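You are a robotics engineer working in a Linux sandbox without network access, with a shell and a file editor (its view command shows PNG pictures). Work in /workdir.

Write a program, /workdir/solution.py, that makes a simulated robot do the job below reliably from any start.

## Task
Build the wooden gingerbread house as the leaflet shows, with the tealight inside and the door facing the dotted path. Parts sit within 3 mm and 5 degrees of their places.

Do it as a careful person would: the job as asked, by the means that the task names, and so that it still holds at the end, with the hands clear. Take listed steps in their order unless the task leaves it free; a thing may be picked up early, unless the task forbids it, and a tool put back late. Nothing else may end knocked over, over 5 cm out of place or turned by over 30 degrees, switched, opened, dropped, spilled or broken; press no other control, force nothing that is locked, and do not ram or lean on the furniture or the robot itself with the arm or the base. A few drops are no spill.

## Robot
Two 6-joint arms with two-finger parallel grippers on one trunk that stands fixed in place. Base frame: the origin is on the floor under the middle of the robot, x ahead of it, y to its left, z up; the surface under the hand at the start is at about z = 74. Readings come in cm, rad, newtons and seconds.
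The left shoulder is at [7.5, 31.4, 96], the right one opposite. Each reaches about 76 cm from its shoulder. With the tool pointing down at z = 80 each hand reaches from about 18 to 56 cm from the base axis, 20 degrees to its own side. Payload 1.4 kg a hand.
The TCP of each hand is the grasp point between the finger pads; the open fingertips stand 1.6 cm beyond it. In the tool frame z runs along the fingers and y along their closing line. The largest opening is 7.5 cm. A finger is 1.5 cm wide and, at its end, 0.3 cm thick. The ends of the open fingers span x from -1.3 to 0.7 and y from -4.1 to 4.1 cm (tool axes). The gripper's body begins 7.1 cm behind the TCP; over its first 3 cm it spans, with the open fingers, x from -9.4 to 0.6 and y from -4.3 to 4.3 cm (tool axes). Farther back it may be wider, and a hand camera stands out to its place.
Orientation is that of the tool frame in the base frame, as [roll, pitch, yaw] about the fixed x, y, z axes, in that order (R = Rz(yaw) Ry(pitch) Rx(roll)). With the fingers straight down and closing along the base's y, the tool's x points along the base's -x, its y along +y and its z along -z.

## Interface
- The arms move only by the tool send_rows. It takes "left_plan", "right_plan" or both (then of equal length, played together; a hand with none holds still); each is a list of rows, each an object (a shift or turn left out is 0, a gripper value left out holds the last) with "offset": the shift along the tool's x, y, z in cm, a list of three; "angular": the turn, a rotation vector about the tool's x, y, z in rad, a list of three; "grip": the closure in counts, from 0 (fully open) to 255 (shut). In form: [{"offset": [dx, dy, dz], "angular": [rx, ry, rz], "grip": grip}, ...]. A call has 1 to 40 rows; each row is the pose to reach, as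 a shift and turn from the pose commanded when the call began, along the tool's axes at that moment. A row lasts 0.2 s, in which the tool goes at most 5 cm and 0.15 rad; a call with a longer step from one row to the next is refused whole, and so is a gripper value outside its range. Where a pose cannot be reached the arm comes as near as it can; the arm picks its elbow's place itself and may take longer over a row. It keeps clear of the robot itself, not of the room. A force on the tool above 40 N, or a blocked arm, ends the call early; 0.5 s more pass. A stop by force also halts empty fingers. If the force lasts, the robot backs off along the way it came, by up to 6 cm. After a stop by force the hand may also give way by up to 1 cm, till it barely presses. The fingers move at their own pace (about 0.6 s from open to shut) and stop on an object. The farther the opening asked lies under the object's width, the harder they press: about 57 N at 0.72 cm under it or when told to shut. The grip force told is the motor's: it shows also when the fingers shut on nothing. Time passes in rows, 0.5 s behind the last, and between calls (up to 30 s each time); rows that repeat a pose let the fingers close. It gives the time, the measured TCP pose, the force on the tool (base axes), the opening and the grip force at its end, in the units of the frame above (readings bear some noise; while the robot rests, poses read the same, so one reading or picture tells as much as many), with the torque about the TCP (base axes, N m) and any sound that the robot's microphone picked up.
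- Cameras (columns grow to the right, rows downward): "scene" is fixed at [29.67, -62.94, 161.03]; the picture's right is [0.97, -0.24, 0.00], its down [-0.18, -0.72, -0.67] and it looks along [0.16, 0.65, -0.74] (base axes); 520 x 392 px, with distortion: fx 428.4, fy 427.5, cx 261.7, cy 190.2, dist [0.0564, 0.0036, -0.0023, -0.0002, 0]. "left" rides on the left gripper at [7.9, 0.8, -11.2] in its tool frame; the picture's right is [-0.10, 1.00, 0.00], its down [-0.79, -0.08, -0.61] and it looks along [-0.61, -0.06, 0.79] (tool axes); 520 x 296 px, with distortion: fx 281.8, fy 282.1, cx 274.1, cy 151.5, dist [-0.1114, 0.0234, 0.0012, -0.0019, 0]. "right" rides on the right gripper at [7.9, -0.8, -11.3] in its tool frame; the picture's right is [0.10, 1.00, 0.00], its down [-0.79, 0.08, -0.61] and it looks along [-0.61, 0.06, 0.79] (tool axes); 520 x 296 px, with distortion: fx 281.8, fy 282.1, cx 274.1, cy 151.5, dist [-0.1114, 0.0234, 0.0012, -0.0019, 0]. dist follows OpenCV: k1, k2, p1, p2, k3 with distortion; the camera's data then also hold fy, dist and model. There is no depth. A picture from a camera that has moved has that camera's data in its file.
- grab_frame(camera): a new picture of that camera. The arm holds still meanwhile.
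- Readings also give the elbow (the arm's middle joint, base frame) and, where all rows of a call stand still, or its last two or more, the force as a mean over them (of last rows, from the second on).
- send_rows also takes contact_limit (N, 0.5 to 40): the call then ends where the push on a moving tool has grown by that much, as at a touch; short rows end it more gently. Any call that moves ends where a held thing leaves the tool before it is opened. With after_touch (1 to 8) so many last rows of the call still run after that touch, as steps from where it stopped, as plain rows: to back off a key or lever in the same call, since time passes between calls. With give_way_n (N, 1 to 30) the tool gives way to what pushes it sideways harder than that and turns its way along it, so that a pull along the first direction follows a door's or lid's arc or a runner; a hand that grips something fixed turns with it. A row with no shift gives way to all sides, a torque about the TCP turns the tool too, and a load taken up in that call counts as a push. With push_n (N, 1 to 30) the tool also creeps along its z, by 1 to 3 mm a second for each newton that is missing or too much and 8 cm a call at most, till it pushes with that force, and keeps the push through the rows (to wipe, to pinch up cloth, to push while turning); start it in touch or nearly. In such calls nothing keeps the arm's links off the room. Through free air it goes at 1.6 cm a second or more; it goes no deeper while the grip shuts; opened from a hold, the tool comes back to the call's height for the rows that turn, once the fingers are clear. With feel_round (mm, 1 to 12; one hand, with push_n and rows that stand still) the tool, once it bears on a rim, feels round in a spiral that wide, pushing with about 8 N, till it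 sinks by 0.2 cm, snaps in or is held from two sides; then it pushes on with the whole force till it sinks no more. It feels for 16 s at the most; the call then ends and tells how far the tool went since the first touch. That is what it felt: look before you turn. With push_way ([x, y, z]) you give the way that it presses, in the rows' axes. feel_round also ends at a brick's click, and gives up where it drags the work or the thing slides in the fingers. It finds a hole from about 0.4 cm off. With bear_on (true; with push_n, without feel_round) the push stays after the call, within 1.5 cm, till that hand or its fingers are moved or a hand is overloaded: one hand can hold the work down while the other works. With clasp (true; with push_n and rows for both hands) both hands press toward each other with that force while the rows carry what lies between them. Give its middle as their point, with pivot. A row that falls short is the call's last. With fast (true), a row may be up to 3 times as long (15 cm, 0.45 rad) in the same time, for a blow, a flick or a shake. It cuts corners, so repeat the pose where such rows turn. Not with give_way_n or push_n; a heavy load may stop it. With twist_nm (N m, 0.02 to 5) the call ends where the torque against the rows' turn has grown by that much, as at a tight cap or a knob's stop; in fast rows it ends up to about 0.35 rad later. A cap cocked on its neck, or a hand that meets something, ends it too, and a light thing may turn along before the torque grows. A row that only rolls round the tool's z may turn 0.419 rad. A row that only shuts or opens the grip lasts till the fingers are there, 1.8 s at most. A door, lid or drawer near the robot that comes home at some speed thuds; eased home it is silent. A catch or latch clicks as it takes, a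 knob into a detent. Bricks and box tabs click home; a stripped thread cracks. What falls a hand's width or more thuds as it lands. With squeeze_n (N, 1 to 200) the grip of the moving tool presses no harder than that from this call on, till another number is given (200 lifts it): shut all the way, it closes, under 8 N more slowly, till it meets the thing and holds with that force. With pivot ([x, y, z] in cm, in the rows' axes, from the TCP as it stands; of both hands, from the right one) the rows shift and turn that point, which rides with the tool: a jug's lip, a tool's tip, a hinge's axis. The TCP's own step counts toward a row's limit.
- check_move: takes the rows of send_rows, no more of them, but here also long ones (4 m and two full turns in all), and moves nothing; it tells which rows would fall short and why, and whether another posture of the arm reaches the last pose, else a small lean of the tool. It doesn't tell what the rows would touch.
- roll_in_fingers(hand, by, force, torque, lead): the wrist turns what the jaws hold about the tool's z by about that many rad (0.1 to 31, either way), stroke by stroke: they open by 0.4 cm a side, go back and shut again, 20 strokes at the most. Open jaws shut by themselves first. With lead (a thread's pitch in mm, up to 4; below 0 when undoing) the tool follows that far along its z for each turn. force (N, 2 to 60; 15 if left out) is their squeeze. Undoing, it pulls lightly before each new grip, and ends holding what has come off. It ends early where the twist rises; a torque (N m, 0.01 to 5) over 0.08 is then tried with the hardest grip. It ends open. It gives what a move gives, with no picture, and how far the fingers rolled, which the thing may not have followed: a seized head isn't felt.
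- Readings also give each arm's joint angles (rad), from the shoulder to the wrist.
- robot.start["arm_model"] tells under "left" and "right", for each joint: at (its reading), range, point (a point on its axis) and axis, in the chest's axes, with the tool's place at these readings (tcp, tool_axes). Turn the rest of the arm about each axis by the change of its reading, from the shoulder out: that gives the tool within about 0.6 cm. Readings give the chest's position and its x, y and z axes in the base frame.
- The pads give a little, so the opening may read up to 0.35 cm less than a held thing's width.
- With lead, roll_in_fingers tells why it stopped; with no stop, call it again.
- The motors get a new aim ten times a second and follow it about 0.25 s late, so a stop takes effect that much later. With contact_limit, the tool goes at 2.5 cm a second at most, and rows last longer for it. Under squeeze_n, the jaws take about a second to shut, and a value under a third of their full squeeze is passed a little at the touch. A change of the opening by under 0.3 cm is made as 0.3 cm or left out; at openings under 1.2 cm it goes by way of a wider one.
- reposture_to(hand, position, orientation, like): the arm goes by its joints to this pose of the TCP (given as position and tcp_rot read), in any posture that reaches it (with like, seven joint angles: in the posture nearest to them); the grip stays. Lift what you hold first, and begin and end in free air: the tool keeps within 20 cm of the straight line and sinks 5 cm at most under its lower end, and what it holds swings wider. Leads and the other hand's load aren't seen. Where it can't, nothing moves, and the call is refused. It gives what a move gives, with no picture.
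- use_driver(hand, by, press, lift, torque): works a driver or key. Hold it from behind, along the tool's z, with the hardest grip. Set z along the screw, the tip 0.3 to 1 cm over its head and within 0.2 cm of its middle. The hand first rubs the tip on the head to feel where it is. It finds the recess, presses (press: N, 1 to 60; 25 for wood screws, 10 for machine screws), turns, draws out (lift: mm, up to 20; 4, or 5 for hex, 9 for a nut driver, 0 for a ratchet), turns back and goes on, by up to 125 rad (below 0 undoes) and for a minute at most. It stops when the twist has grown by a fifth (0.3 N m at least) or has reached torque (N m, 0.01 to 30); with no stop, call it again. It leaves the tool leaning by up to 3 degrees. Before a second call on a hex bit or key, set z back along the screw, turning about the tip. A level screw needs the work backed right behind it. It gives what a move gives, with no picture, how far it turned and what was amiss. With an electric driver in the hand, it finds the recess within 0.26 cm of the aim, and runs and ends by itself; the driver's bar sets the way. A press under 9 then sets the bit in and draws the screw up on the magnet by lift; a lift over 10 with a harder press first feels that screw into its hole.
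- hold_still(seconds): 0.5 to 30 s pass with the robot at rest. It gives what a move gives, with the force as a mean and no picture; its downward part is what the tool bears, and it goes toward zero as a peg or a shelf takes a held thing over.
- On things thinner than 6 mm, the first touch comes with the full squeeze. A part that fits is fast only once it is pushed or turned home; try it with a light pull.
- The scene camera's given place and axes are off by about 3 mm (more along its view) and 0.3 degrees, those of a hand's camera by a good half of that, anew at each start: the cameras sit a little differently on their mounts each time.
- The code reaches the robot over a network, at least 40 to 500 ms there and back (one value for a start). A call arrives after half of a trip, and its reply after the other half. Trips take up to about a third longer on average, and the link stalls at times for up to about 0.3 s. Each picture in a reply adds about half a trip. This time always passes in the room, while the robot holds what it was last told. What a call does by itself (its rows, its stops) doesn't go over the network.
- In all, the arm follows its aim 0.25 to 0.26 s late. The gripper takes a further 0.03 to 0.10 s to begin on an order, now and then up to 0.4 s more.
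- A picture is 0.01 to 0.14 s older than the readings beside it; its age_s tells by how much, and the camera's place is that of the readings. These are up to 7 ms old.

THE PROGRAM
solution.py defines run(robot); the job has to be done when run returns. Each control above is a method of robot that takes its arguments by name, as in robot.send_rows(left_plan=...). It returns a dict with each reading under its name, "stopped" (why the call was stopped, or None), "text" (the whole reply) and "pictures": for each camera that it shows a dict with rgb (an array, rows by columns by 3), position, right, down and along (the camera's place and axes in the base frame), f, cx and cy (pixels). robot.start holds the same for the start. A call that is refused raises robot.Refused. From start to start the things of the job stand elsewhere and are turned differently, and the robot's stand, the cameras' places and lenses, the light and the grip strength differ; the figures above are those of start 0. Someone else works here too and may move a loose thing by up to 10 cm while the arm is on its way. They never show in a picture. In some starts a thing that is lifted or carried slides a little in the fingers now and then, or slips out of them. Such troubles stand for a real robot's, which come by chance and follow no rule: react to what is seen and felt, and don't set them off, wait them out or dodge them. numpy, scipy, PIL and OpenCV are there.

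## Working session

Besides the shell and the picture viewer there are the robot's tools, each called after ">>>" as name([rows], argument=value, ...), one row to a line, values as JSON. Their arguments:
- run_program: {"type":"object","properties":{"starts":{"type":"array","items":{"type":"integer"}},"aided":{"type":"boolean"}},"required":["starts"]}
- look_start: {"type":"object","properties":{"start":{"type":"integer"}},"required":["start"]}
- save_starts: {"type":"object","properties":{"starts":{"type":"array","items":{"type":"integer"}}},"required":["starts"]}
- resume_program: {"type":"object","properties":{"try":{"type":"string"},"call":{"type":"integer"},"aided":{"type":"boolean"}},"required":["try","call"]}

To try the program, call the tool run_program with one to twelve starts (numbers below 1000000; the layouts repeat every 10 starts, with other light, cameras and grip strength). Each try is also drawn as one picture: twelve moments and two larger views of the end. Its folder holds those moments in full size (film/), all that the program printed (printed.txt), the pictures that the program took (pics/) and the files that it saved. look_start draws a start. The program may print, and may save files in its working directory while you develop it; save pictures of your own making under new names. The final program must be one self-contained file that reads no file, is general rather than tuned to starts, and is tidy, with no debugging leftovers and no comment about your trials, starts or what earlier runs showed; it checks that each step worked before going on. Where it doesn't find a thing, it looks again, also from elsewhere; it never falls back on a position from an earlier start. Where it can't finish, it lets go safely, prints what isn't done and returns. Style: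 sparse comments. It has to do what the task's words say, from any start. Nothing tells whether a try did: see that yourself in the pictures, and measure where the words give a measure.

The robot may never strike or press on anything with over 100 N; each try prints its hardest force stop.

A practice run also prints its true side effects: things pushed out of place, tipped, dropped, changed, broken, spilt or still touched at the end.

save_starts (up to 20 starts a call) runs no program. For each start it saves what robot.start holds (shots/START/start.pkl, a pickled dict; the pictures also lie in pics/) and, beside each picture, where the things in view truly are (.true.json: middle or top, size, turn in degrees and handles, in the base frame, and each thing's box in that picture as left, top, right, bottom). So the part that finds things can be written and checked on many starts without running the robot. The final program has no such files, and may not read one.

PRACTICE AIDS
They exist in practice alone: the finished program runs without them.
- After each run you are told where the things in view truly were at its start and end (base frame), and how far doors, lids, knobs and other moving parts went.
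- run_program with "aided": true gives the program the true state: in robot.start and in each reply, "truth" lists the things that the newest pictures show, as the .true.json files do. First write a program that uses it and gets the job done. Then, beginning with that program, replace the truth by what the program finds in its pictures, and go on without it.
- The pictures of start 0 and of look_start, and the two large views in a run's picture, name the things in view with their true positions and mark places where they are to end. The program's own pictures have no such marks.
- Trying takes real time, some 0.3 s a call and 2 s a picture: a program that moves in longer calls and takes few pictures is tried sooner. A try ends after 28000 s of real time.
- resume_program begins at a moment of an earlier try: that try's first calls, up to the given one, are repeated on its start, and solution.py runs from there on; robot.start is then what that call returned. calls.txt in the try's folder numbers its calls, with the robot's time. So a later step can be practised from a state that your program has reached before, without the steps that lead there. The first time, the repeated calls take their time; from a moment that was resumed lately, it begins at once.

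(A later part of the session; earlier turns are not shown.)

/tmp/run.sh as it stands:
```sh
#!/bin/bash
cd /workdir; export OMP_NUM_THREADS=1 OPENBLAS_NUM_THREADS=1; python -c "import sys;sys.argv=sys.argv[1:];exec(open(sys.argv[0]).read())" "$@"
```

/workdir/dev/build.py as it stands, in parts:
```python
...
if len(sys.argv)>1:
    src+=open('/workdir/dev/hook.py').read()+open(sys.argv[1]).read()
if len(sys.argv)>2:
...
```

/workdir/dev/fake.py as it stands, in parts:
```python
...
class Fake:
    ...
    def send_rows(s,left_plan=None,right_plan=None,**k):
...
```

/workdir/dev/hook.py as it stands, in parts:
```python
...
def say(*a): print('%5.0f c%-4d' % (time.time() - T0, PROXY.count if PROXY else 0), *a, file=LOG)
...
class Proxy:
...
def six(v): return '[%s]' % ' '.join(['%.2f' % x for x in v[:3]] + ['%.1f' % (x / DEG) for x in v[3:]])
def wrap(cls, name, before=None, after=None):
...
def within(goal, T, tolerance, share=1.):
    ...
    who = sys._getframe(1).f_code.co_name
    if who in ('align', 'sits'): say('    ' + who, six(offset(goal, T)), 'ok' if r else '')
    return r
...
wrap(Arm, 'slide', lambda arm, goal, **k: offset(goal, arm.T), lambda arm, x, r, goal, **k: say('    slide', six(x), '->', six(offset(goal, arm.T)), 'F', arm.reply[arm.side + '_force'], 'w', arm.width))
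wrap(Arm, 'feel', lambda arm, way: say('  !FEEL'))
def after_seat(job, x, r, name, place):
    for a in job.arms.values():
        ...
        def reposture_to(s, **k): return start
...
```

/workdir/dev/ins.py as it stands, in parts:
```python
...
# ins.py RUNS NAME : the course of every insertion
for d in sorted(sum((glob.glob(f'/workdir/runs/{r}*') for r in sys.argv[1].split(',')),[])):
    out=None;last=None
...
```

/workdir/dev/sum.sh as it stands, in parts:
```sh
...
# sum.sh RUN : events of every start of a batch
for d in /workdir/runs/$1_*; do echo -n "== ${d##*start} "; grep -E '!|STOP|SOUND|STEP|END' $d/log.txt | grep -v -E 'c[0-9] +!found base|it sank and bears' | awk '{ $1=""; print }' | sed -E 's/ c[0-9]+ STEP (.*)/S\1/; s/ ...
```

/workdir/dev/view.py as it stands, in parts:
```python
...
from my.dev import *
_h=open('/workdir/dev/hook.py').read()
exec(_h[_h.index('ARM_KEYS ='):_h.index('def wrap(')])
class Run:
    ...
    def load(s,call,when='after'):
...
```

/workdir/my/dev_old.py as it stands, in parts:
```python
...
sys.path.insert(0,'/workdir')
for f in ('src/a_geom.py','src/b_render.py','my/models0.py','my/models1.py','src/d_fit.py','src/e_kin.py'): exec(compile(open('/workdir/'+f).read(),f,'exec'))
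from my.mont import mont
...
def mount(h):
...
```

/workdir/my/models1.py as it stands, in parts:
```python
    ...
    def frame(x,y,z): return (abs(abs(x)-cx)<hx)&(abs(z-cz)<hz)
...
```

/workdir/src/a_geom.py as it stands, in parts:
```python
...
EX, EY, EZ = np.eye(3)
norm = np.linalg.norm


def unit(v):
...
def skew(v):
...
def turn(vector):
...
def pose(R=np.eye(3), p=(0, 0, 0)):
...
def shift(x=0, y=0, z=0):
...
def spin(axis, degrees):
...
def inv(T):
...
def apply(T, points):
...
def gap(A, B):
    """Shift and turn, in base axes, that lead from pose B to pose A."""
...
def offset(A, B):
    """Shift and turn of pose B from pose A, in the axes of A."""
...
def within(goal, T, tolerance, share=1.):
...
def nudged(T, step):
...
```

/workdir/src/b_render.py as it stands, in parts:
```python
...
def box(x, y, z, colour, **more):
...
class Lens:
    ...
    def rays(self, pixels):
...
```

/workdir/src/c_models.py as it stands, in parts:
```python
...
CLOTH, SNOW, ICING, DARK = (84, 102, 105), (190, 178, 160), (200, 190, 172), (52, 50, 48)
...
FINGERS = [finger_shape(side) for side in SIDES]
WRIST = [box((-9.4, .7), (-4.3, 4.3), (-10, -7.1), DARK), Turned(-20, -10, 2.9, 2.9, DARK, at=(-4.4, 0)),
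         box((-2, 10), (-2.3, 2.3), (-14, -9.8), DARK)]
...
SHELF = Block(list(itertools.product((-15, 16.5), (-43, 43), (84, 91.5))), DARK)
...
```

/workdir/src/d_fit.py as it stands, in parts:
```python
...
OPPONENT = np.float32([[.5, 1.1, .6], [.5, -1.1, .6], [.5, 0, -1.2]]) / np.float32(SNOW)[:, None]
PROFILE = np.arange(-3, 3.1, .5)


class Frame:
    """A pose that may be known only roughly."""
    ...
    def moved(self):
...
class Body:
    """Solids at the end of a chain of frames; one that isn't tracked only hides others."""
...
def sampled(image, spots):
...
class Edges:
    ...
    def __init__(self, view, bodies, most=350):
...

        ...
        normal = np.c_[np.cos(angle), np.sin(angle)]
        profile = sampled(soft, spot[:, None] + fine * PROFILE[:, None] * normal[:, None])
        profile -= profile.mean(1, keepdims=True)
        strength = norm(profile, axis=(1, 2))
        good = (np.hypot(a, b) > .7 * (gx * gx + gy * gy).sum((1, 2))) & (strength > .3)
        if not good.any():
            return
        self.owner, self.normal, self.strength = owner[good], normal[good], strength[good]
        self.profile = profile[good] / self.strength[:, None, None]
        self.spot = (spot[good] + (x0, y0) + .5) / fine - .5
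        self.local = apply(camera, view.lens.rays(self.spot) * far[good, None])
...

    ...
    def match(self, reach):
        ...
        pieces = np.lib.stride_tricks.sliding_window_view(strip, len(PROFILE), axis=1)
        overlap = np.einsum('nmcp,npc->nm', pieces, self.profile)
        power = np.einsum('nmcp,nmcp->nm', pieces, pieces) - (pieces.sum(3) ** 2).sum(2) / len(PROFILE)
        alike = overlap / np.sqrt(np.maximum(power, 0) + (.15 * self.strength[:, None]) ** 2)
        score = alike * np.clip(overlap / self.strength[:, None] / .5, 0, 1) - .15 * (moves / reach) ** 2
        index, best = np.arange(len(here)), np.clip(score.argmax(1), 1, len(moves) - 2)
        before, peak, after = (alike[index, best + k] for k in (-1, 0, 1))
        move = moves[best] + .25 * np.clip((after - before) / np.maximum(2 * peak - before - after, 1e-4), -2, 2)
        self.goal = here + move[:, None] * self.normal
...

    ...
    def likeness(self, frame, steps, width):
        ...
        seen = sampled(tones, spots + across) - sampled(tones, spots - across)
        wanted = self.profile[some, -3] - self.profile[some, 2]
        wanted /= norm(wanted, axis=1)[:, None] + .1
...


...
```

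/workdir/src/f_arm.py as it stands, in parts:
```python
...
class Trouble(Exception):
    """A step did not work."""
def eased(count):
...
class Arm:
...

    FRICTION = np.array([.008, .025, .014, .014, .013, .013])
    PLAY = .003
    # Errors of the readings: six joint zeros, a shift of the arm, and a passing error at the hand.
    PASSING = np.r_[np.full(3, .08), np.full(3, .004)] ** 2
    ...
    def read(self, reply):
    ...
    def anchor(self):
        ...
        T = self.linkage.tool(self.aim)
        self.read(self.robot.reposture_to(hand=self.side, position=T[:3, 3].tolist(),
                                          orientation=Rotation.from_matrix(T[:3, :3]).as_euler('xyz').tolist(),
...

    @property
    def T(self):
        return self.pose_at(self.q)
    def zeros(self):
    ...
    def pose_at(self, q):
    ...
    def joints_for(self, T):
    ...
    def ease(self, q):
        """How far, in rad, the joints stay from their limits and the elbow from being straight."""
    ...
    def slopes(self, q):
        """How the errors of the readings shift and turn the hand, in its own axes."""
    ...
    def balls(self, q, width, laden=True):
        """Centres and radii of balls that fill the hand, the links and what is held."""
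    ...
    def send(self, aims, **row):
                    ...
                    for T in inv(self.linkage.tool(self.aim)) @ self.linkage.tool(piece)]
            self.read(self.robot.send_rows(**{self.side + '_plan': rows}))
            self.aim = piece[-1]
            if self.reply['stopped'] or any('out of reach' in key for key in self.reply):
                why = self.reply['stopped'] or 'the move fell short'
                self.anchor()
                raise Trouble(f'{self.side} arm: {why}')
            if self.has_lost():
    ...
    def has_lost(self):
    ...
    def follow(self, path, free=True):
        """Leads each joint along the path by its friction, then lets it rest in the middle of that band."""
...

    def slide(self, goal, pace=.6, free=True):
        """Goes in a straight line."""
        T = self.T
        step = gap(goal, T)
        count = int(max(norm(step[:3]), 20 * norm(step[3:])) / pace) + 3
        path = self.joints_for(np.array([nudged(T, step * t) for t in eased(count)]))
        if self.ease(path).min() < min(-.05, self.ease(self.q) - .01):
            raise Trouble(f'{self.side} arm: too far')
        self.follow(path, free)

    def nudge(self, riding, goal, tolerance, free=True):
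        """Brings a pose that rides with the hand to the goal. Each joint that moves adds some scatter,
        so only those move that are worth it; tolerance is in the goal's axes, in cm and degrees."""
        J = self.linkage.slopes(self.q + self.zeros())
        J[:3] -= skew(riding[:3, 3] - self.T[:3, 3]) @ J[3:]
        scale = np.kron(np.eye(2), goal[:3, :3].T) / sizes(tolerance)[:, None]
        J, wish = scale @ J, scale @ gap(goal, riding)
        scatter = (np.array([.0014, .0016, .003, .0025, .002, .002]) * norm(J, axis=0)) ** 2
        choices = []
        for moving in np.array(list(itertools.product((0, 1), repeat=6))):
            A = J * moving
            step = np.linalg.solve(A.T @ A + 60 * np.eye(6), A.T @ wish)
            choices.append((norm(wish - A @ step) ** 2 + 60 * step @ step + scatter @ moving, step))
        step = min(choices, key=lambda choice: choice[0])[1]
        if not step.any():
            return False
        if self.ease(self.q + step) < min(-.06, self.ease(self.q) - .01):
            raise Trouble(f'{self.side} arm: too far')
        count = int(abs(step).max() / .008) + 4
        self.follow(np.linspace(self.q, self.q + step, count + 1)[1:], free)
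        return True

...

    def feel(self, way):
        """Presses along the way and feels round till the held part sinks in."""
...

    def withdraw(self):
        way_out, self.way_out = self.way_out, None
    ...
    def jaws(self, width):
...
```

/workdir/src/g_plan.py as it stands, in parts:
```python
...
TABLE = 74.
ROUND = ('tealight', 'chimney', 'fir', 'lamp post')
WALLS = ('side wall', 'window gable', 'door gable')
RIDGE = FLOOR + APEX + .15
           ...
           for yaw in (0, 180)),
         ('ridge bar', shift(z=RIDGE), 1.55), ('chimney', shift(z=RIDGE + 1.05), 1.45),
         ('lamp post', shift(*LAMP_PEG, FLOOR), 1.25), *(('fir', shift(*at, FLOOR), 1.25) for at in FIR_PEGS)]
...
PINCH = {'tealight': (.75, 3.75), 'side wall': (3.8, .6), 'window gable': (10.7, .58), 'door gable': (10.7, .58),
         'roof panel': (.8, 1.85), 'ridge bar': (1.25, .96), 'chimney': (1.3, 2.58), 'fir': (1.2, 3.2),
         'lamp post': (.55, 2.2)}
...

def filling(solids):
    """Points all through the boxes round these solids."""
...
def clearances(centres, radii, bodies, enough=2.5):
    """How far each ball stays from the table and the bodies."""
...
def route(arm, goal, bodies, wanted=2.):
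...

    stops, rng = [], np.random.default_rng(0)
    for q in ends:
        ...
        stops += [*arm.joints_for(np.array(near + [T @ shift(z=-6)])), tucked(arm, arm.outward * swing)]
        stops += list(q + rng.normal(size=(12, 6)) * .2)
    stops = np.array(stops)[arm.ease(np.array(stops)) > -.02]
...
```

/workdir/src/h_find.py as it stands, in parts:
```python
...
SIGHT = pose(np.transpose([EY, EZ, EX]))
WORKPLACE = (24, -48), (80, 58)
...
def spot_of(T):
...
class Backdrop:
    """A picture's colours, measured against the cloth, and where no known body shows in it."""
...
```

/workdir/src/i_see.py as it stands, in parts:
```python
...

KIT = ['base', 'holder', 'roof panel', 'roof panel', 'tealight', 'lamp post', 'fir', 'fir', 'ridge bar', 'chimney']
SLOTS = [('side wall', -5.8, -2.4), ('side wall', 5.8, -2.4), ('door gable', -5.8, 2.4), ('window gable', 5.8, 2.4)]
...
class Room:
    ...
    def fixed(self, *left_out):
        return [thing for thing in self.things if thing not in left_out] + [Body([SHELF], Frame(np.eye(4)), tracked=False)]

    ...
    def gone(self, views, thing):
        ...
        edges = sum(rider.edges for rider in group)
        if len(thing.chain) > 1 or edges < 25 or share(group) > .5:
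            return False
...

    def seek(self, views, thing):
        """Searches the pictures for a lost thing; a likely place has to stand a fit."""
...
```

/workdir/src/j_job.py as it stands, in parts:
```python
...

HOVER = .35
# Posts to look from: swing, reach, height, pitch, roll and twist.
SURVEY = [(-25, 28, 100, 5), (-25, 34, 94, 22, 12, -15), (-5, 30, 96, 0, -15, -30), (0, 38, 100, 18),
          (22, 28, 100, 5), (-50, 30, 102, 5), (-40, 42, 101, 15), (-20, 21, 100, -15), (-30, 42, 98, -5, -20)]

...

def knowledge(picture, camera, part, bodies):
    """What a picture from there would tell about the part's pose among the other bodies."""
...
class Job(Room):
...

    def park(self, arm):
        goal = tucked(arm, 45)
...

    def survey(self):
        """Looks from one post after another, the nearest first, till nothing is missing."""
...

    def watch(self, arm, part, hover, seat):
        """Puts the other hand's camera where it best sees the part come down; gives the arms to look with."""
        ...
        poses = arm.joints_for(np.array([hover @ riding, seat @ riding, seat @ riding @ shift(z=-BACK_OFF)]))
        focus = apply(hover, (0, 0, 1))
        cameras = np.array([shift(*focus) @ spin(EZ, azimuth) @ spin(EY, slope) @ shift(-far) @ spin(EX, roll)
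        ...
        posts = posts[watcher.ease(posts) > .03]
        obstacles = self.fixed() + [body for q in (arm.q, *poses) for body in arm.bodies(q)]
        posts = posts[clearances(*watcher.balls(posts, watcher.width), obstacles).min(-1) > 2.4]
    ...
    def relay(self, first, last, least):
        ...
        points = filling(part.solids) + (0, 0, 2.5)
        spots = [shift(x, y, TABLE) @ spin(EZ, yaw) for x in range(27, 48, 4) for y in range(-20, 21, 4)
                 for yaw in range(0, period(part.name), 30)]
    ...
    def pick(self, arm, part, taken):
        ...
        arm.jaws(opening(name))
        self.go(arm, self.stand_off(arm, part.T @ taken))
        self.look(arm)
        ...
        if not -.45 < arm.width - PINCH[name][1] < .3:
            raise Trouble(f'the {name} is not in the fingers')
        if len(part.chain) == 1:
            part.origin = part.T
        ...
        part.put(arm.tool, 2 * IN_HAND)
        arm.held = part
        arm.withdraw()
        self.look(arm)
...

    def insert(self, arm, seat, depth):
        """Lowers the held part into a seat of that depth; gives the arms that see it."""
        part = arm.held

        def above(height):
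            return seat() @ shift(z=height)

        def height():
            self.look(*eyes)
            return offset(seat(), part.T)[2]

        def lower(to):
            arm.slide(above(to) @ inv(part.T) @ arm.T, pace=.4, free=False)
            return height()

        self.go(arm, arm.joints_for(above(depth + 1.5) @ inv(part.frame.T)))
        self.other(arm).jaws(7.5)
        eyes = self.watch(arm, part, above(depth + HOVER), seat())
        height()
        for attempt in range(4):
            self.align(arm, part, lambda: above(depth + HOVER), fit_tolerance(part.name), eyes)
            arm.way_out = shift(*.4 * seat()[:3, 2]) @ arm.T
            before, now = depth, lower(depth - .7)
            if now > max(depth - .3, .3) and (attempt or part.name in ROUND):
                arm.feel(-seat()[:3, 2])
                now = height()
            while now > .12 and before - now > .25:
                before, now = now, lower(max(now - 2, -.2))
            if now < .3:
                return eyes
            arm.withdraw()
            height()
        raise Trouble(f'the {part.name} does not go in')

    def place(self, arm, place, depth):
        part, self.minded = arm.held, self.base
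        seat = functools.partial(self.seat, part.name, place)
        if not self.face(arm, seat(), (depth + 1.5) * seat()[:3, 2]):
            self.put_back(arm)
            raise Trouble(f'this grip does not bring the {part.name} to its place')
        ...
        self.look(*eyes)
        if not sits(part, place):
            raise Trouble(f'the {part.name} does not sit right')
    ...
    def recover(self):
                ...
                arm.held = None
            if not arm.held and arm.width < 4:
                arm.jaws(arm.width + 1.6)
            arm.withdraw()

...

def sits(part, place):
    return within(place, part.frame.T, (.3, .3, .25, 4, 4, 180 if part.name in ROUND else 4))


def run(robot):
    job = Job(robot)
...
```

View /tmp/v.png

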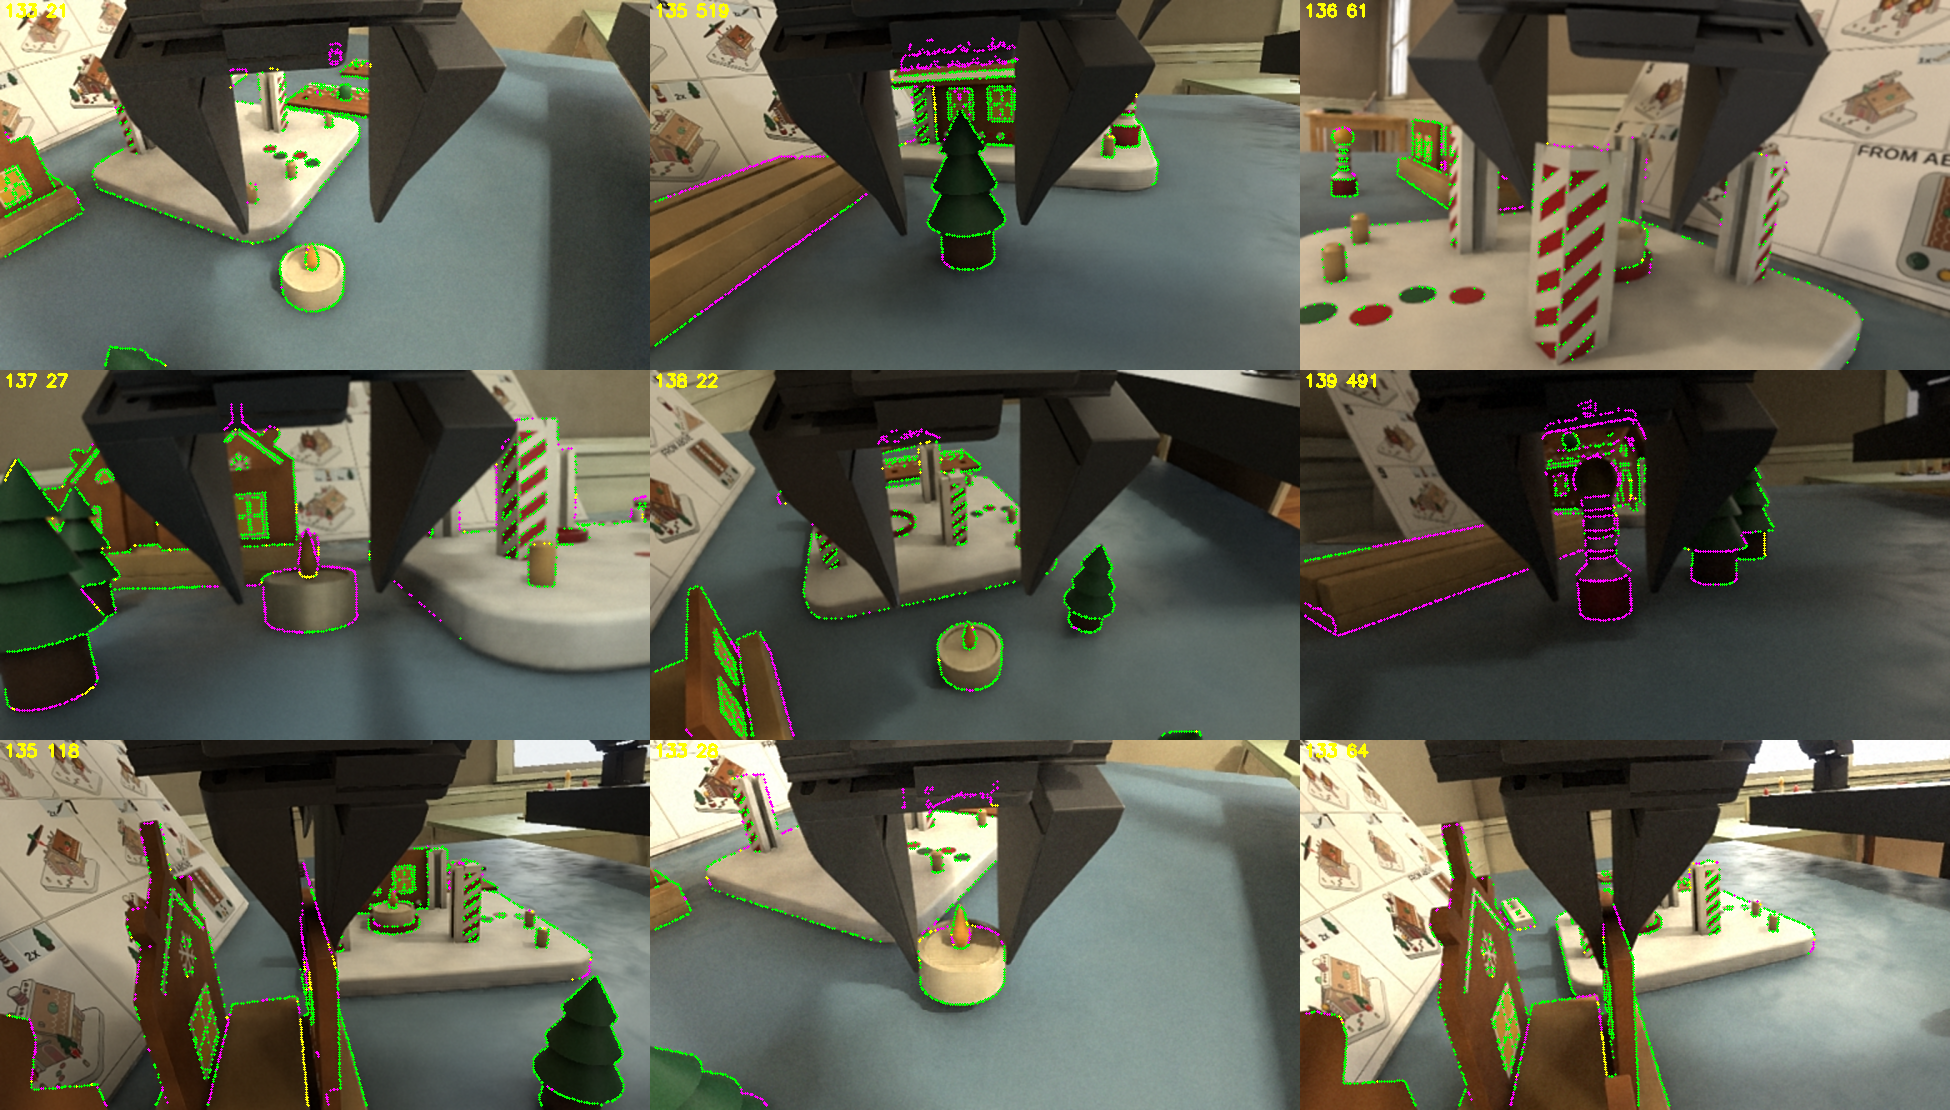

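```bash
cd /workdir && cat > /tmp/t.py <<'EOF'
import sys;sys.path.insert(0,'/workdir/dev')
from view import *
for run,c in [(133,21),(135,519),(136,61),(133,28)]:
    r=Run('019_start%d'%run);v=r.load(c,'after')[0];a=[a for a in r.job.arms.values() if a.tool is v.chain[0]][0]
    out=[]
    for col in (215,235,255,275,295):
        L=v.rgb[:110,col].sum(1);d=np.convolve(L,[1,1,0,-1,-1],'same');row=int(np.argmax((L>170)&(np.arange(110)>10)))
        ray=a.mount.T[:3,:3]@v.lens.rays([col,row])[0];o=a.mount.T[:3,3];p=o+ray*(-9.4-o[0])/ray[0];out.append('%d y%.1f z%.1f'%(row,p[1],p[2]))
    print(a.width,out)
EOF
/tmp/run.sh /tmp/t.py
cat > dev/ev.py <<'EOF'
"""offline re-study of recorded looks: ev.py RUNS EVERY"""
import sys;sys.path.insert(0,'/workdir/dev')
from view import *
import collections,time
from multiprocessing import Pool
def one(d):
    r=Run(d);j=r.job;out=[];j.seek=lambda v,t:False
    for c in list(r.looks)[6::int(sys.argv[2])]:
        vs=r.load(c,'before');lost=list(j.lost);held={a:a.held.frame.T for a in j.arms.values() if a.held}
        j.study(vs)
        for t in j.things:
            if t.edges>25 and t not in j.riders(*lost): out.append(('share',t.name+('*' if any(a.held is t for a in held) else ''),t.share))
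        out+=[('event',d[-3:]+' %d gone '%c+t.name,0) for t in j.lost if t not in lost]
        out+=[('event',d[-3:]+' %d slip '%c+a.held.name+six(offset(T,a.held.frame.T)),0) for a,T in held.items() if not within(T,a.held.frame.T,(.35,.35,.35,3.5,3.5,3.5))]
        for t in j.built:
            if t.name in('fir','lamp post') and t.edges>80: out.append(('peg','',norm(offset(t.home,t.frame.T)[:2])))
        if c%3==0:
            vs=r.load(c,'after');ts=[t for t in j.things if len(t.chain)==1 and t not in j.lost and r.looks[c]['after']['things'][j.things.index(t)]['edges']>60 and t is not j.base]
            if ts:
                t=ts[c//3%len(ts)];t.frame.T=shift(*(1.5+c%5)*np.array([np.cos(c),np.sin(c)]))@t.T;T=t.T;j.study(vs)
                if t.edges>40: out.append(('moved',t.name,(t in j.lost) or norm(gap(T,t.T)[:3])>1))
    return out
with Pool(2) as p: res=sum(p.map(one,sorted(sum((glob.glob(f'/workdir/runs/{r}*') for r in sys.argv[1].split(',')),[]))),[])
D=collections.defaultdict(list)
for k,n,v in res:D[k,n].append(v)
print('share',' '.join('%s %.2f/%.2f'%(n[:4]+n[-1]*(n[-1]=='*'),np.mean(v),np.percentile(v,5)) for (k,n),v in sorted(D.items()) if k=='share'))
print('moved noticed',' '.join('%s %d/%d'%(n[:4],sum(v),len(v)) for (k,n),v in sorted(D.items()) if k=='moved'),'peg %.4f'%np.mean(D['peg','']))
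print('; '.join(n for k,n in D if k=='event'))
EOF
export OMP_NUM_THREADS=1 OPENBLAS_NUM_THREADS=1; time python dev/ev.py 019 3
```

```text
5.41 ['11 y-21.1 z94.0', '11 y-13.5 z89.3', '11 y-6.5 z85.2', '11 y-0.1 z81.8', '11 y5.9 z78.8']
4.76 ['11 y-20.8 z92.1', '11 y-13.3 z87.6', '11 y-6.5 z83.7', '11 y-0.2 z80.4', '11 y5.7 z77.5']
5.35 ['11 y-15.7 z73.4', '11 y-10.3 z75.7', '11 y-4.7 z78.3', '11 y1.3 z81.4', '19 y6.9 z73.0']
3.56 ['11 y-21.1 z94.0', '11 y-13.5 z89.3', '11 y-6.5 z85.2', '11 y-0.1 z81.8', '11 y5.9 z78.8']
share base 0.86/0.71 chim 0.83/0.02 chim* 0.67/0.25 door 0.85/0.53 door* 0.84/0.73 fir 0.93/0.68 fir** 0.81/0.51 hold 0.73/0.38 lamp 0.89/0.61 lamp* 0.22/0.11 ridg 0.84/0.02 ridg* 0.64/0.40 roof 0.85/0.56 roof* 0.84/0.73 side 0.78/0.18 side* 0.75/0.59 teal 0.53/0.14 teal* 0.37/0.15 wind 0.80/0.31 wind* 0.86/0.77
moved noticed chim 10/13 fir 15/20 hold 22/40 lamp 6/6 ridg 12/19 roof 24/36 peg 0.0303
132 124 slip side wall[-0.04 0.06 -0.47 1.0 0.2 0.1]; 133 21 gone chimney; 133 28 slip tealight[0.04 0.06 -0.24 0.8 6.9 0.4]; 133 41 slip tealight[-0.07 -0.04 0.27 3.2 -6.7 -0.3]; 134 471 slip chimney[0.09 -0.27 -0.50 -3.7 -3.2 0.5]; 135 78 slip side wall[-0.09 0.12 0.02 4.5 -0.6 -0.5]; 135 118 slip side wall[1.14 -0.07 1.37 1.0 -17.4 2.3]; 135 519 gone holder; 136 509 slip chimney[0.14 -1.47 0.72 -23.4 -2.1 0.4]; 137 27 gone tealight; 137 104 slip tealight[0.08 0.04 -0.14 4.1 1.2 -0.0]; 138 22 gone roof panel; 139 508 gone holder; 139 614 slip fir[-0.25 -0.19 0.07 -6.8 8.4 0.1]
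real	3m7.925s
user	6m5.042s
sys	0m3.802s
```

```bash
cd /workdir && cat > /tmp/t.py <<'EOF'
import sys;sys.path.insert(0,'/workdir/dev')
from view import *
for run,c in [(133,21),(135,519),(136,61),(133,28)]:
    r=Run('019_start%d'%run);v=r.load(c,'after')[0];a=[a for a in r.job.arms.values() if a.tool is v.chain[0]][0]
    out=[]
    for col in (225,245,265,285,305):
        L=v.rgb[::-1][:110,col].sum(1);row=295-int(np.argmax((L>190)&(np.arange(110)>10)))
        ray=a.mount.T[:3,:3]@v.lens.rays([col,row])[0];o=a.mount.T[:3,3];p=o+ray*(-9.4-o[0])/ray[0];p2=o+ray*(-4-o[0])/ray[0];out.append('%d y%.1f z%.1f/%.1f'%(row,p[1],p[2],p2[2]))
    print(a.width,out)
EOF
/tmp/run.sh /tmp/t.py
```

```text
5.41 ['274 y-4.1 z-1.8/-4.8', '245 y-2.9 z0.4/-3.3', '240 y-1.4 z0.7/-3.1', '239 y0.1 z0.7/-3.1', '237 y1.5 z0.7/-3.1']
4.76 ['295 y-3.7 z-3.2/-5.7', '244 y-2.7 z0.5/-3.2', '243 y-1.3 z0.5/-3.2', '242 y0.1 z0.5/-3.2', '240 y1.6 z0.6/-3.1']
5.35 ['246 y-2.5 z0.2/-3.3', '247 y-1.1 z0.2/-3.3', '248 y0.3 z0.2/-3.3', '249 y1.7 z0.2/-3.3', '272 y3.0 z-1.5/-4.5']
3.56 ['252 y-4.3 z-0.1/-3.6', '253 y-2.8 z-0.3/-3.8', '240 y-1.4 z0.7/-3.1', '250 y0.0 z-0.2/-3.7', '249 y1.4 z-0.3/-3.7']
```

```bash
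cd /workdir && cp -r src /tmp/src_019 && python - <<'EOF'
p='src/c_models.py';s=open(p).read()
s=s.replace("WRIST = [box((-9.4, .7), (-4.3, 4.3), (-10, -7.1), DARK)","WRIST = [box((-9.4, .7), (-4.3, 4.3), (-10, -6), DARK)")
open(p,'w').write(s)
p='src/d_fit.py';s=open(p).read()
s=s.replace("""PROFILE = np.arange(-3, 3.1, .5)
""","""PROFILE = np.arange(-3, 3.1, .5)
# An edge as drawn, or with a shadow on one of its sides.
SHADOWS = np.float32([1 + 0 * PROFILE, .75 + .25 * np.tanh(PROFILE), .75 - .25 * np.tanh(PROFILE)])
""")
s=s.replace("""        profile = sampled(soft, spot[:, None] + fine * PROFILE[:, None] * normal[:, None])
        profile -= profile.mean(1, keepdims=True)
        strength = norm(profile, axis=(1, 2))
        good = (np.hypot(a, b) > .7 * (gx * gx + gy * gy).sum((1, 2))) & (strength > .3)
        if not good.any():
            return
        self.owner, self.normal, self.strength = owner[good], normal[good], strength[good]
        self.profile = profile[good] / self.strength[:, None, None]
""","""        profiles = sampled(soft, spot[:, None] + fine * PROFILE[:, None] * normal[:, None])[:, None] * SHADOWS[..., None]
        level = profiles[..., 0].mean(2)
        profiles -= profiles.mean(2, keepdims=True)
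        strength = norm(profiles, axis=(2, 3)) + 1e-3
        good = (np.hypot(a, b) > .7 * (gx * gx + gy * gy).sum((1, 2))) & (strength[:, 0] > .3)
        if not good.any():
            return
        self.owner, self.normal, self.strength = owner[good], normal[good], strength[good, 0]
        self.profiles, self.contrast = (profiles / strength[..., None, None])[good], (strength / level)[good]
""")
s=s.replace("""        overlap = np.einsum('nmcp,npc->nm', pieces, self.profile)
        power = np.einsum('nmcp,nmcp->nm', pieces, pieces) - (pieces.sum(3) ** 2).sum(2) / len(PROFILE)
        alike = overlap / np.sqrt(np.maximum(power, 0) + (.15 * self.strength[:, None]) ** 2)
        score = alike * np.clip(overlap / self.strength[:, None] / .5, 0, 1) - .15 * (moves / reach) ** 2
        index, best = np.arange(len(here)), np.clip(score.argmax(1), 1, len(moves) - 2)
        before, peak, after = (alike[index, best + k] for k in (-1, 0, 1))
""","""        sums = pieces.sum(3)
        overlap = np.einsum('nmcp,nkpc->nkm', pieces, self.profiles, optimize=True)
        power = np.einsum('nmcp,nmcp->nm', pieces, pieces) - (sums ** 2).sum(2) / len(PROFILE)
        wanted = np.maximum(self.contrast[..., None] * np.clip(sums[:, None, :, 0] / len(PROFILE), .2, 1), .15)
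        alike = overlap / np.sqrt(np.maximum(power, 0)[:, None] + (.15 * wanted) ** 2)
        score = alike * np.clip(2 * overlap / wanted, 0, 1) - .15 * (moves / reach) ** 2 - [[0], [.1], [.1]]
        index, shadow = np.arange(len(here)), score.max(2).argmax(1)
        alike, score = alike[index, shadow], score[index, shadow]
        best = np.clip(score.argmax(1), 1, len(moves) - 2)
        before, peak, after = (alike[index, best + k] for k in (-1, 0, 1))
""")
s=s.replace("wanted = self.profile[some, -3] - self.profile[some, 2]","wanted = self.profiles[some, 0, -3] - self.profiles[some, 0, 2]")
open(p,'w').write(s)
EOF
export OMP_NUM_THREADS=1 OPENBLAS_NUM_THREADS=1; time python dev/ev.py 019 3
```

```text
share base 0.93/0.84 chim 0.94/0.78 chim* 0.76/0.33 door 0.93/0.71 door* 0.92/0.82 fir 0.96/0.81 fir** 0.94/0.84 hold 0.89/0.70 lamp 0.96/0.83 lamp* 0.53/0.45 ridg 0.94/0.72 ridg* 0.73/0.57 roof 0.94/0.80 roof* 0.94/0.90 side 0.94/0.75 side* 0.86/0.67 teal 0.76/0.59 teal* 0.71/0.36 wind 0.93/0.73 wind* 0.95/0.91
moved noticed chim 9/13 fir 15/20 hold 19/40 lamp 6/6 ridg 12/19 roof 23/36 peg 0.0330
132 124 slip side wall[-0.02 0.06 -0.49 0.9 0.0 0.1]; 133 41 slip tealight[-0.12 -0.05 0.29 3.1 -6.8 -0.1]; 134 471 slip chimney[0.13 -0.40 0.96 -13.8 -7.1 0.3]; 135 78 slip side wall[-0.10 0.12 0.06 4.5 -0.2 -0.5]; 135 118 slip side wall[1.23 -0.07 1.01 1.4 -17.2 2.0]; 136 509 slip chimney[0.18 -1.49 0.73 -23.2 -2.1 0.4]; 137 645 slip lamp post[-0.19 -0.19 -0.00 -5.9 -0.4 0.0]; 137 658 slip lamp post[-0.00 -0.03 -0.04 -4.5 0.8 0.0]; 138 251 slip side wall[0.03 0.00 0.09 3.6 -0.2 -0.0]
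real	3m17.306s
user	6m16.371s
sys	0m3.334s
```

```bash
cd /workdir && cat > dev/ev2.py <<'EOF'
import sys;sys.path.insert(0,'/workdir/dev')
from view import *
from multiprocessing import Pool
def one(d):
    r=Run(d);j=r.job;out=[];j.seek=lambda v,t:False;state={}
    def gone(views,t):
        g=j.riders(t);e=sum(x.edges for x in g)
        if len(t.chain)==1 and e>=25 and (t is state['t'] or share(g)<.75):
            s=j.search(t);al,sh=np.hstack([s.compare(Backdrop(v,j.bodies(t)),spot_of(t.T)) for v in views]);k=sh.argmax()
            out.append((d[-3:],state['c'],t.name,t is state['t'],e,share(g),al[k],sh[k],norm(gap(state['T'],t.T)[:3]) if t is state['t'] else 0))
        return False
    j.gone=gone
    for c in list(r.looks)[7::4]:
        vs=r.load(c,'after');ts=[t for t in j.things if len(t.chain)==1 and t not in j.lost and r.looks[c]['after']['things'][j.things.index(t)]['edges']>40 and t is not j.base and not (t is j.holder and len(j.riders(t))==1)]
        if ts:
            t=ts[c//3%len(ts)];T=t.T;t.frame.T=shift(*(2+c%7)*np.array([np.cos(c),np.sin(c)]))@t.T;state.update(t=t,c=c,T=T);j.study(vs)
    return out
with Pool(2) as p: res=sum(p.map(one,sorted(glob.glob('/workdir/runs/019*'))),[])
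pickle.dump(res,open('/tmp/gone.pkl','wb'))
EOF
export OMP_NUM_THREADS=1 OPENBLAS_NUM_THREADS=1; python dev/ev2.py; cat > /tmp/t.py <<'EOF'
import pickle,numpy as np
R=pickle.load(open('/tmp/gone.pkl','rb'))
f=lambda x:'%s:%d/%d/%d/%d'%(x[2][:2],x[4],100*x[5],100*x[6],100*x[7])
M=[x for x in R if x[3] and x[8]>1];P=[x for x in R if not x[3]]
print(len(M),'moved, share>.5 or not caught by colours:',' '.join(f(x) for x in sorted(M,key=lambda x:x[5]) if not(x[5]<.5 and x[6]<.5 and x[7]>.55)))
print(len(P),'present:',' '.join(f(x) for x in sorted(P,key=lambda x:x[5]) if x[5]<.62 or x[6]<.5 and x[7]>.3))
EOF
/tmp/run.sh /tmp/t.py
```

```text
255 moved, share>.5 or not caught by colours: fi:112/0/0/35 fi:29/0/-38/15 ri:51/0/12/12 fi:31/0/-4/19 la:25/0/-2/34 fi:47/0/37/12 ri:45/0/27/15 ro:25/0/-15/6 ro:82/0/-10/52 ri:97/0/-6/33 ch:132/0/-13/48 la:35/0/0/42 fi:89/0/-43/42 la:31/0/2/49 ri:30/0/9/10 fi:47/0/-27/20 ri:113/0/-32/37 ri:106/0/8/46 ri:187/1/-29/40 ro:316/1/-3/54 fi:78/1/22/46 ri:74/1/0/24 fi:133/1/-28/38 ri:91/2/-27/54 ro:165/2/2/48 ri:165/2/0/43 fi:160/2/19/45 fi:40/2/-25/52 ri:34/2/-2/6 la:95/3/-16/45 ri:87/3/-1/39 ch:116/3/0/50 ri:83/3/-8/53 ho:350/3/-13/23 ro:158/3/16/14 ro:335/3/10/53 ri:47/4/-38/17 ho:578/4/15/46 ri:152/4/-26/37 fi:103/4/-14/48 te:102/4/-5/36 fi:39/5/-62/30 ho:424/5/11/33 ri:195/6/-28/48 ro:301/6/5/39 ho:657/6/3/51 fi:120/6/-7/33 ho:1230/7/15/41 ro:342/8/-15/51 ro:433/8/-5/47 ho:663/9/21/34 fi:76/9/-5/16 fi:130/9/-3/34 ro:288/9/9/35 la:162/9/39/42 ho:1086/10/-1/33 ho:1113/10/23/52 ho:551/11/4/30 ho:720/11/25/47 ho:280/11/-11/18 ho:462/11/37/52 fi:60/13/-56/15 ho:679/13/29/30 fi:62/14/50/39 ro:327/14/-13/38 ri:88/15/-21/15 ho:406/16/-8/27 ho:56/16/36/10 ho:421/17/21/40 ho:201/17/16/11 ho:147/17/27/34 fi:224/19/63/50 ho:568/19/11/45 ho:474/20/16/36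 ho:112/20/7/16 fi:68/20/-47/21 la:32/21/-1/36 ho:260/29/37/25 ho:934/29/45/36 fi:33/33/-28/28 fi:112/33/62/72 ch:270/38/59/100 ri:29/41/37/8 ho:485/45/29/41 ho:34/47/33/3 ro:110/47/31/43 ri:189/51/42/60 ri:194/52/50/81 ch:168/52/63/100 ro:174/52/49/86 ri:100/53/48/69 ro:309/55/46/88 ho:61/55/-8/12 ro:314/56/21/55 ro:129/57/66/18 ro:148/62/53/77 ri:77/63/49/17 ri:189/67/47/55 ro:330/68/51/91
34 present: fi:48/0/29/28 fi:155/40/20/38 ho:173/41/83/13 la:267/46/68/23 ro:26/46/68/3 ho:122/50/85/8 fi:132/53/49/38 fi:31/54/59/20 ba:252/55/31/18 ba:621/55/73/63 ch:30/56/76/67 la:262/57/78/41 fi:114/58/47/59 ho:320/60/81/76 ho:300/69/42/42 ho:139/74/20/46
```

```bash
cd /workdir && python - <<'EOF'
def sub(p,*pairs):
    s=open(p).read()
    for a,b in pairs:
        if isinstance(a,tuple):
            i=s.index(a[0]);k=s.index(a[1],i);s=s[:i]+b+s[k:]
        else:
            assert s.count(a)==1,(p,a,s.count(a));s=s.replace(a,b)
    open(p,'w').write(s)
open('dev/sub.py','w').write('''def sub(p,*pairs):
    p='/workdir/src/'+p if '/' not in p else p
    s=open(p).read()
    for a,b in pairs:
        if isinstance(a,tuple):
            i=s.index(a[0]);k=s.index(a[1],i) if a[1] else len(s);s=s[:i]+b+s[k:]
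        else:
            assert s.count(a)==1,(p,a,s.count(a));s=s.replace(a,b)
    open(p,'w').write(s)
''')
sub('src/f_arm.py',
(("        self.read(self.robot.reposture_to(","    @property\n    def T(self):"),'''        angles = Rotation.from_matrix(T[:3, :3]).as_euler('xyz')
        with contextlib.suppress(self.robot.Refused):
            self.read(self.robot.reposture_to(hand=self.side, position=T[:3, 3].tolist(), orientation=angles.tolist(),
                                              like=list(self.reply[self.side + '_joint angles'])))

'''),
("""            self.read(self.robot.send_rows(**{self.side + '_plan': rows}))
            self.aim = piece[-1]
""","""            try:
                self.read(self.robot.send_rows(**{self.side + '_plan': rows}))
            except self.robot.Refused as refusal:
                raise Trouble(f'{self.side} arm: {refusal}') from refusal
            self.aim = piece[-1]
"""),
(("    def slide(self","    def nudge("),'''    def slide(self, goal, pace=.6, free=True):
        """Goes in a straight line, as well as the joints allow."""
        T = self.T
        step = gap(goal, T)
        count = int(max(norm(step[:3]), 20 * norm(step[3:])) / pace) + 3
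        path = self.joints_for(np.array([nudged(T, step * t) for t in eased(count)]))
        path = path[np.isfinite(path).all(1)]
        if not len(path):
            raise Trouble(f'{self.side} arm: too far')
        self.follow(np.clip(path, *(self.linkage.range + (.02, -.02)).T), free)

    def motion(self, point):
        """How each joint shifts and turns a point that rides with the hand."""
        J = self.linkage.slopes(self.q + self.zeros())
        J[:3] -= skew(point - self.T[:3, 3]) @ J[3:]
        return J

    def dip(self, point, way):
        """The joint step that takes a point 1 cm along the way with the fewest joints, and its drift aside."""
        J = self.motion(point)[:3] * [abs(way[2]) < .95, 1, 0, 0, 0, 0]
        step = np.linalg.pinv(J) @ way
        step /= way @ J @ step
        return step, J @ step - way

    def turn_by(self, step, free=True):
        count = int(abs(step).max() / .008) + 4
        self.follow(np.linspace(self.q, self.q + step, count + 1)[1:], free)

'''),
("""        J = self.linkage.slopes(self.q + self.zeros())
        J[:3] -= skew(riding[:3, 3] - self.T[:3, 3]) @ J[3:]
        scale""","        scale"),
("J, wish = scale @ J, scale","J, wish = scale @ self.motion(riding[:3, 3]), scale"),
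("(np.array([.0014, .0016, .003, .0025, .002, .002]) * norm(J, axis=0)) ** 2","(self.SCATTER * norm(J, axis=0)) ** 2"),
("    PLAY = .003\n","    SCATTER = np.array([.0014, .0025, .004, .004, .0027, .0025])\n    PLAY = .003\n"),
("""        count = int(abs(step).max() / .008) + 4
        self.follow(np.linspace(self.q, self.q + step, count + 1)[1:], free)
        return True""","""        self.turn_by(step, free)
        return True"""),
(("    def feel(self","    def withdraw"),""),
)
sub('src/a_geom.py',("norm = np.linalg.norm\n","norm = np.linalg.norm\nchance = np.random.default_rng(0)\n"))
sub('src/g_plan.py',("stops, rng = [], np.random.default_rng(0)","stops = []"),("q + rng.normal(size=(12, 6))","q + chance.normal(size=(12, 6))"),
("('chimney', shift(z=RIDGE + 1.05), 1.45)","('chimney', shift(z=RIDGE + 1.05), 1.4)"),
("def filling(solids):",'''def pinched(name, T):
    """A part's pose in the hand, once the fingers have centred and squared it."""
    across = T[:3, 1] * np.sign(T[1, 1]) if name in WALLS else unit(EY - T[1, 2] * T[:3, 2])
    point = apply(T, (0, 0, PINCH[name][0] + .5))
    return shift(*point * (1, 0, 1)) @ pose(turn(np.cross(across, EY))) @ shift(*-point) @ T


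def filling(solids):'''))
sub('src/i_see.py',
("""        return [thing for thing in self.things if thing not in left_out] + [Body([SHELF], Frame(np.eye(4)), tracked=False)]""",
"""        shelf = Body([SHELF], Frame(np.eye(4)), tracked=False, margin=1.5)
        return [thing for thing in self.things if thing not in left_out] + [shelf]"""),
(("        if len(thing.chain) > 1 or edges < 25","    def seek("),'''        if len(thing.chain) > 1 or edges < 25 or share(group) > .7:
            return False
        search = self.search(thing)
        alike, shown = np.hstack([search.compare(Backdrop(view, self.bodies(thing)), spot_of(thing.T))
                                  for view in views])
        if (shown > .55).any() and alike[shown > .55].max() < .6:
            return True
        return edges > 50 and share(group) < .3

'''))
sub('src/j_job.py',
("""          (22, 28, 100, 5), (-50, 30, 102, 5), (-40, 42, 101, 15), (-20, 21, 100, -15), (-30, 42, 98, -5, -20)]""",
"""          (-50, 30, 102, 5), (-40, 42, 101, 15), (22, 28, 100, 5)]"""),
("    def park(self, arm):",'''    def approach(self, arm, q):
        """Goes there by way of a look from above, in case something has been moved."""
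        for rise in (10, 6):
            over = arm.joints_for(shift(z=rise) @ arm.pose_at(q))
            if arm.ease(over) > 0 and clearances(*arm.balls(over, arm.width), self.fixed(arm.held)).min() > 1.5:
                self.go(arm, over)
                self.look(arm)
                break
        self.go(arm, q)

    def park(self, arm):'''),
(("    def survey(self):","    def watch("),'''    def posts(self, arm, focus, slopes, distances):
        """Readings that aim the hand's camera at the focus, from all round."""
        cameras = np.array([shift(*focus) @ spin(EZ, azimuth) @ spin(EY, slope) @ shift(-far) @ spin(EX, roll)
                            for azimuth in range(-120, 121, 15) for slope in slopes
                            for far in distances for roll in (-25, 0, 25)]) @ SIGHT @ spin(EX, 8)
        posts = arm.joints_for(cameras @ inv(arm.mount.T))
        return posts[arm.ease(posts) > .03]

    def survey(self):
        """Looks round till nothing is missing: where it was seen last, then ever farther from there."""
        for thing in list(self.lost):
            last = np.clip(thing.T[:2, 3], *WORKPLACE)
            spots = [last, last, *sorted(itertools.product((36, 60), (-28, 2, 32)), key=lambda spot: norm(spot - last))]
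            for x, y in spots:
                if thing not in self.lost:
                    break
                arm = max(self.arms.values(), key=lambda arm: arm.outward * y + 12 * chance.normal() - 20 * bool(arm.held))
                posts = self.posts(arm, (x, y, TABLE), (45, 60, 75), (32, 38))
                posts = posts[arm.pose_at(posts)[:, 2, 3] > TABLE + 17]
                with contextlib.suppress(Trouble):
                    if len(posts):
                        self.go(arm, chance.choice(posts))
                        self.look(arm)
                if arm.has_lost():
                    raise Trouble(f'the {arm.held.name} slipped out')
        if self.lost:
            raise Trouble(f'the {self.lost[0].name} is not to be seen')

'''),
(("        focus = apply(hover, (0, 0, 1))","        obstacles ="),'''        posts = np.vstack([watcher.q, self.posts(watcher, apply(hover, (0, 0, 1)), range(10, 61, 10), (24, 29, 35))])
'''),
("for x in range(27, 48, 4) for y","for x in range(28, 49, 4) for y"),
("        self.go(arm, self.stand_off(arm, part.T @ taken))","        self.approach(arm, self.stand_off(arm, part.T @ taken))"),
("""            raise Trouble(f'the {name} is not in the fingers')
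""","""            self.lost += [carrier for carrier in (part, self.holder) if carrier.frame is part.chain[0]]
            raise Trouble(f'the {name} is not in the fingers')
"""),
("""        arm.held = part
""","""        arm.held, part.frame.T = part, pinched(name, part.frame.T)
"""),
(("    def insert(self","    def place(self"),'''    def insert(self, arm, seat, depth):
        """Lowers the held part into a seat of that depth; gives the arms that see it."""
        part = arm.held

        def hover():
            drift = arm.dip(apply(seat(), (0, 0, depth)), -seat()[:3, 2])[1]
            return shift(*-HOVER * drift) @ seat() @ shift(*aside, depth + HOVER)

        self.approach(arm, arm.joints_for(seat() @ shift(z=depth + 1.5) @ inv(part.frame.T)))
        self.other(arm).jaws(7.5)
        eyes = self.watch(arm, part, seat() @ shift(z=depth + HOVER), seat())
        for attempt in range(5):
            aside = .02 * attempt * chance.normal(size=2)
            self.look(*eyes)
            self.align(arm, part, hover, fit_tolerance(part.name), eyes)
            arm.way_out = shift(*.4 * seat()[:3, 2]) @ arm.T
            self.sink(arm, seat, depth, eyes)
            if sits(part.name, seat(), part.T, 1.2):
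                return eyes
            arm.withdraw()
        raise Trouble(f'the {part.name} does not go in')

    def sink(self, arm, seat, depth, eyes):
        """Enters by the shoulder alone, which adds no scatter, and goes on straight while that runs freely."""
        part, stalls, straight = arm.held, 0, False
        height = offset(seat(), part.T)[2]
        while height > .12 and stalls < 2 and norm(offset(seat(), part.T)[:2]) < .6:
            if straight:
                stride = min(1.5, height + .2)
                arm.slide(seat() @ shift(z=height - stride) @ inv(part.T) @ arm.T, pace=.4, free=False)
            else:
                stride = max(height - depth, 0) + .45
                arm.turn_by(stride * arm.dip(part.T[:3, 3], -seat()[:3, 2])[0], free=False)
            self.look(*eyes)
            before, height = height, offset(seat(), part.T)[2]
            stalls = stalls + 1 if before - height < .12 else 0
            straight = height < depth - .25 and (before - height > .6 * stride or not straight)

'''),
("        if not sits(part, place):","        if not sits(part.name, place, part.frame.T):"),
("""            if not arm.held and arm.width < 4:
                arm.jaws(arm.width + 1.6)
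""","""            if not arm.held and arm.way_out is not None and arm.reply[arm.side + '_gripper_force'] > 10:
                arm.jaws(min(arm.width + 1.6, 7.5))
"""),
("""def sits(part, place):
    return within(place, part.frame.T, (.3, .3, .25, 4, 4, 180 if part.name in ROUND else 4))


""",""),
("def knowledge(",'''def sits(name, place, T, slack=1.):
    return within(place, T, (.3, .3, .25, 4, 4, 180 if name in ROUND else 4), slack)


def knowledge('''),
("HOVER = .35","HOVER = .3"),
)
sub('dev/hook.py',("wrap(Arm, 'feel', lambda arm, way: say('  !FEEL'))\n","""wrap(Arm, 'turn_by', lambda arm, step, free=True: arm.q, lambda arm, x, r, step, free=True: free or say('    dip', (step[:2] * 1000).round(), '->', ((arm.q - x) * 1000).round(), 'F', arm.reply[arm.side + '_force']))
wrap(Job, 'sink', lambda *a: say('  sink'), lambda *a: say('  sunk'))
"""),
("    if who in ('align', 'sits'): say","    if who == 'align' or who == 'sits' and share == 1: say"))
EOF
cat > dev/ins.py <<'EOF'
import sys,glob,re
# ins.py RUNS NAME [all]: the course of insertions (only the odd ones unless all)
n=0;al=[]
for d in sorted(sum((glob.glob(f'/workdir/runs/{r}*') for r in sys.argv[1].split(',')),[])):
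    out=None
    for l in open(d+'/log.txt'):
        if 'PLACE' in l: out=[l.split()[3][:4],l.split()[1]] if re.search(sys.argv[2],l) else None;on=False;sinks=0
        if out is None: continue
        v=re.findall(r'\[([^\]]*)\]',l)
        f=lambda s,n=3:' '.join(re.sub(r'^(-?)0\.',r'\1.',x) for x in s.replace(',','').split()[:n])
        if ' align ' in l: out.append('A('+f(v[0],2)+')' if 'ok' in l else 'a')
        elif ' sink' in l: on=True;sinks+=1
        elif ' sunk' in l: on=False
        elif on and ' part ' in l: out.append('('+f(v[0])+')')
        elif on and ' dip ' in l: out.append('d')
        elif 'slip' in l: out.append('slip')
        if 'sits' in l or 'TROUBLE' in l:
            n+=1;al.append(out.count('a'))
            if sys.argv[3:] or sinks!=1 or out.count('d')>3 or 'ok' not in l: print(d[-3:],' '.join(out).replace('d (','d(').replace('a a','aa')[:330],'SITS '+f(v[0],6) if 'sits' in l else 'TROUBLE')
            out=None
print(n,'insertions; extra aligns',[al.count(k) for k in range(8)])
EOF
python dev/build.py dev/e0.py && cd /workdir && timeout 500 python dev/fake.py 1 2>&1 | tail -3; grep -E '!|STEP' /tmp/fake1/log.txt | head -20
```

```text
Stopped: left arm: cannot be lined up. Not in place: side wall, side wall, window gable, door gable, roof panel, roof panel, ridge bar, chimney, lamp post, fir, fir
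1 te 0.18 si 26.48 si 15.01 wi 19.93 do 31.42 ro 17.16 ro 33.71 ri 25.81 ch 35.57 fi 12.59 fi 21.45 la 29.33
    0 c2    STEP -1
    6 c20     !found base [54.91  2.97] -> [55.47  1.86] -97.3
   34 c72   STEP 0
   48 c236  STEP 1
   69 c491  !TROUBLE the side wall does not sit right
   91 c779  !TROUBLE the side wall does not sit right
  112 c1065 !TROUBLE the side wall does not sit right
  125 c1238 !TROUBLE left arm: cannot be lined up
  135 c1356 !TROUBLE left arm: cannot be lined up
  145 c1474 !TROUBLE left arm: cannot be lined up
  156 c1592 !TROUBLE left arm: cannot be lined up
  156 c1592 !PUT BACK side wall
```

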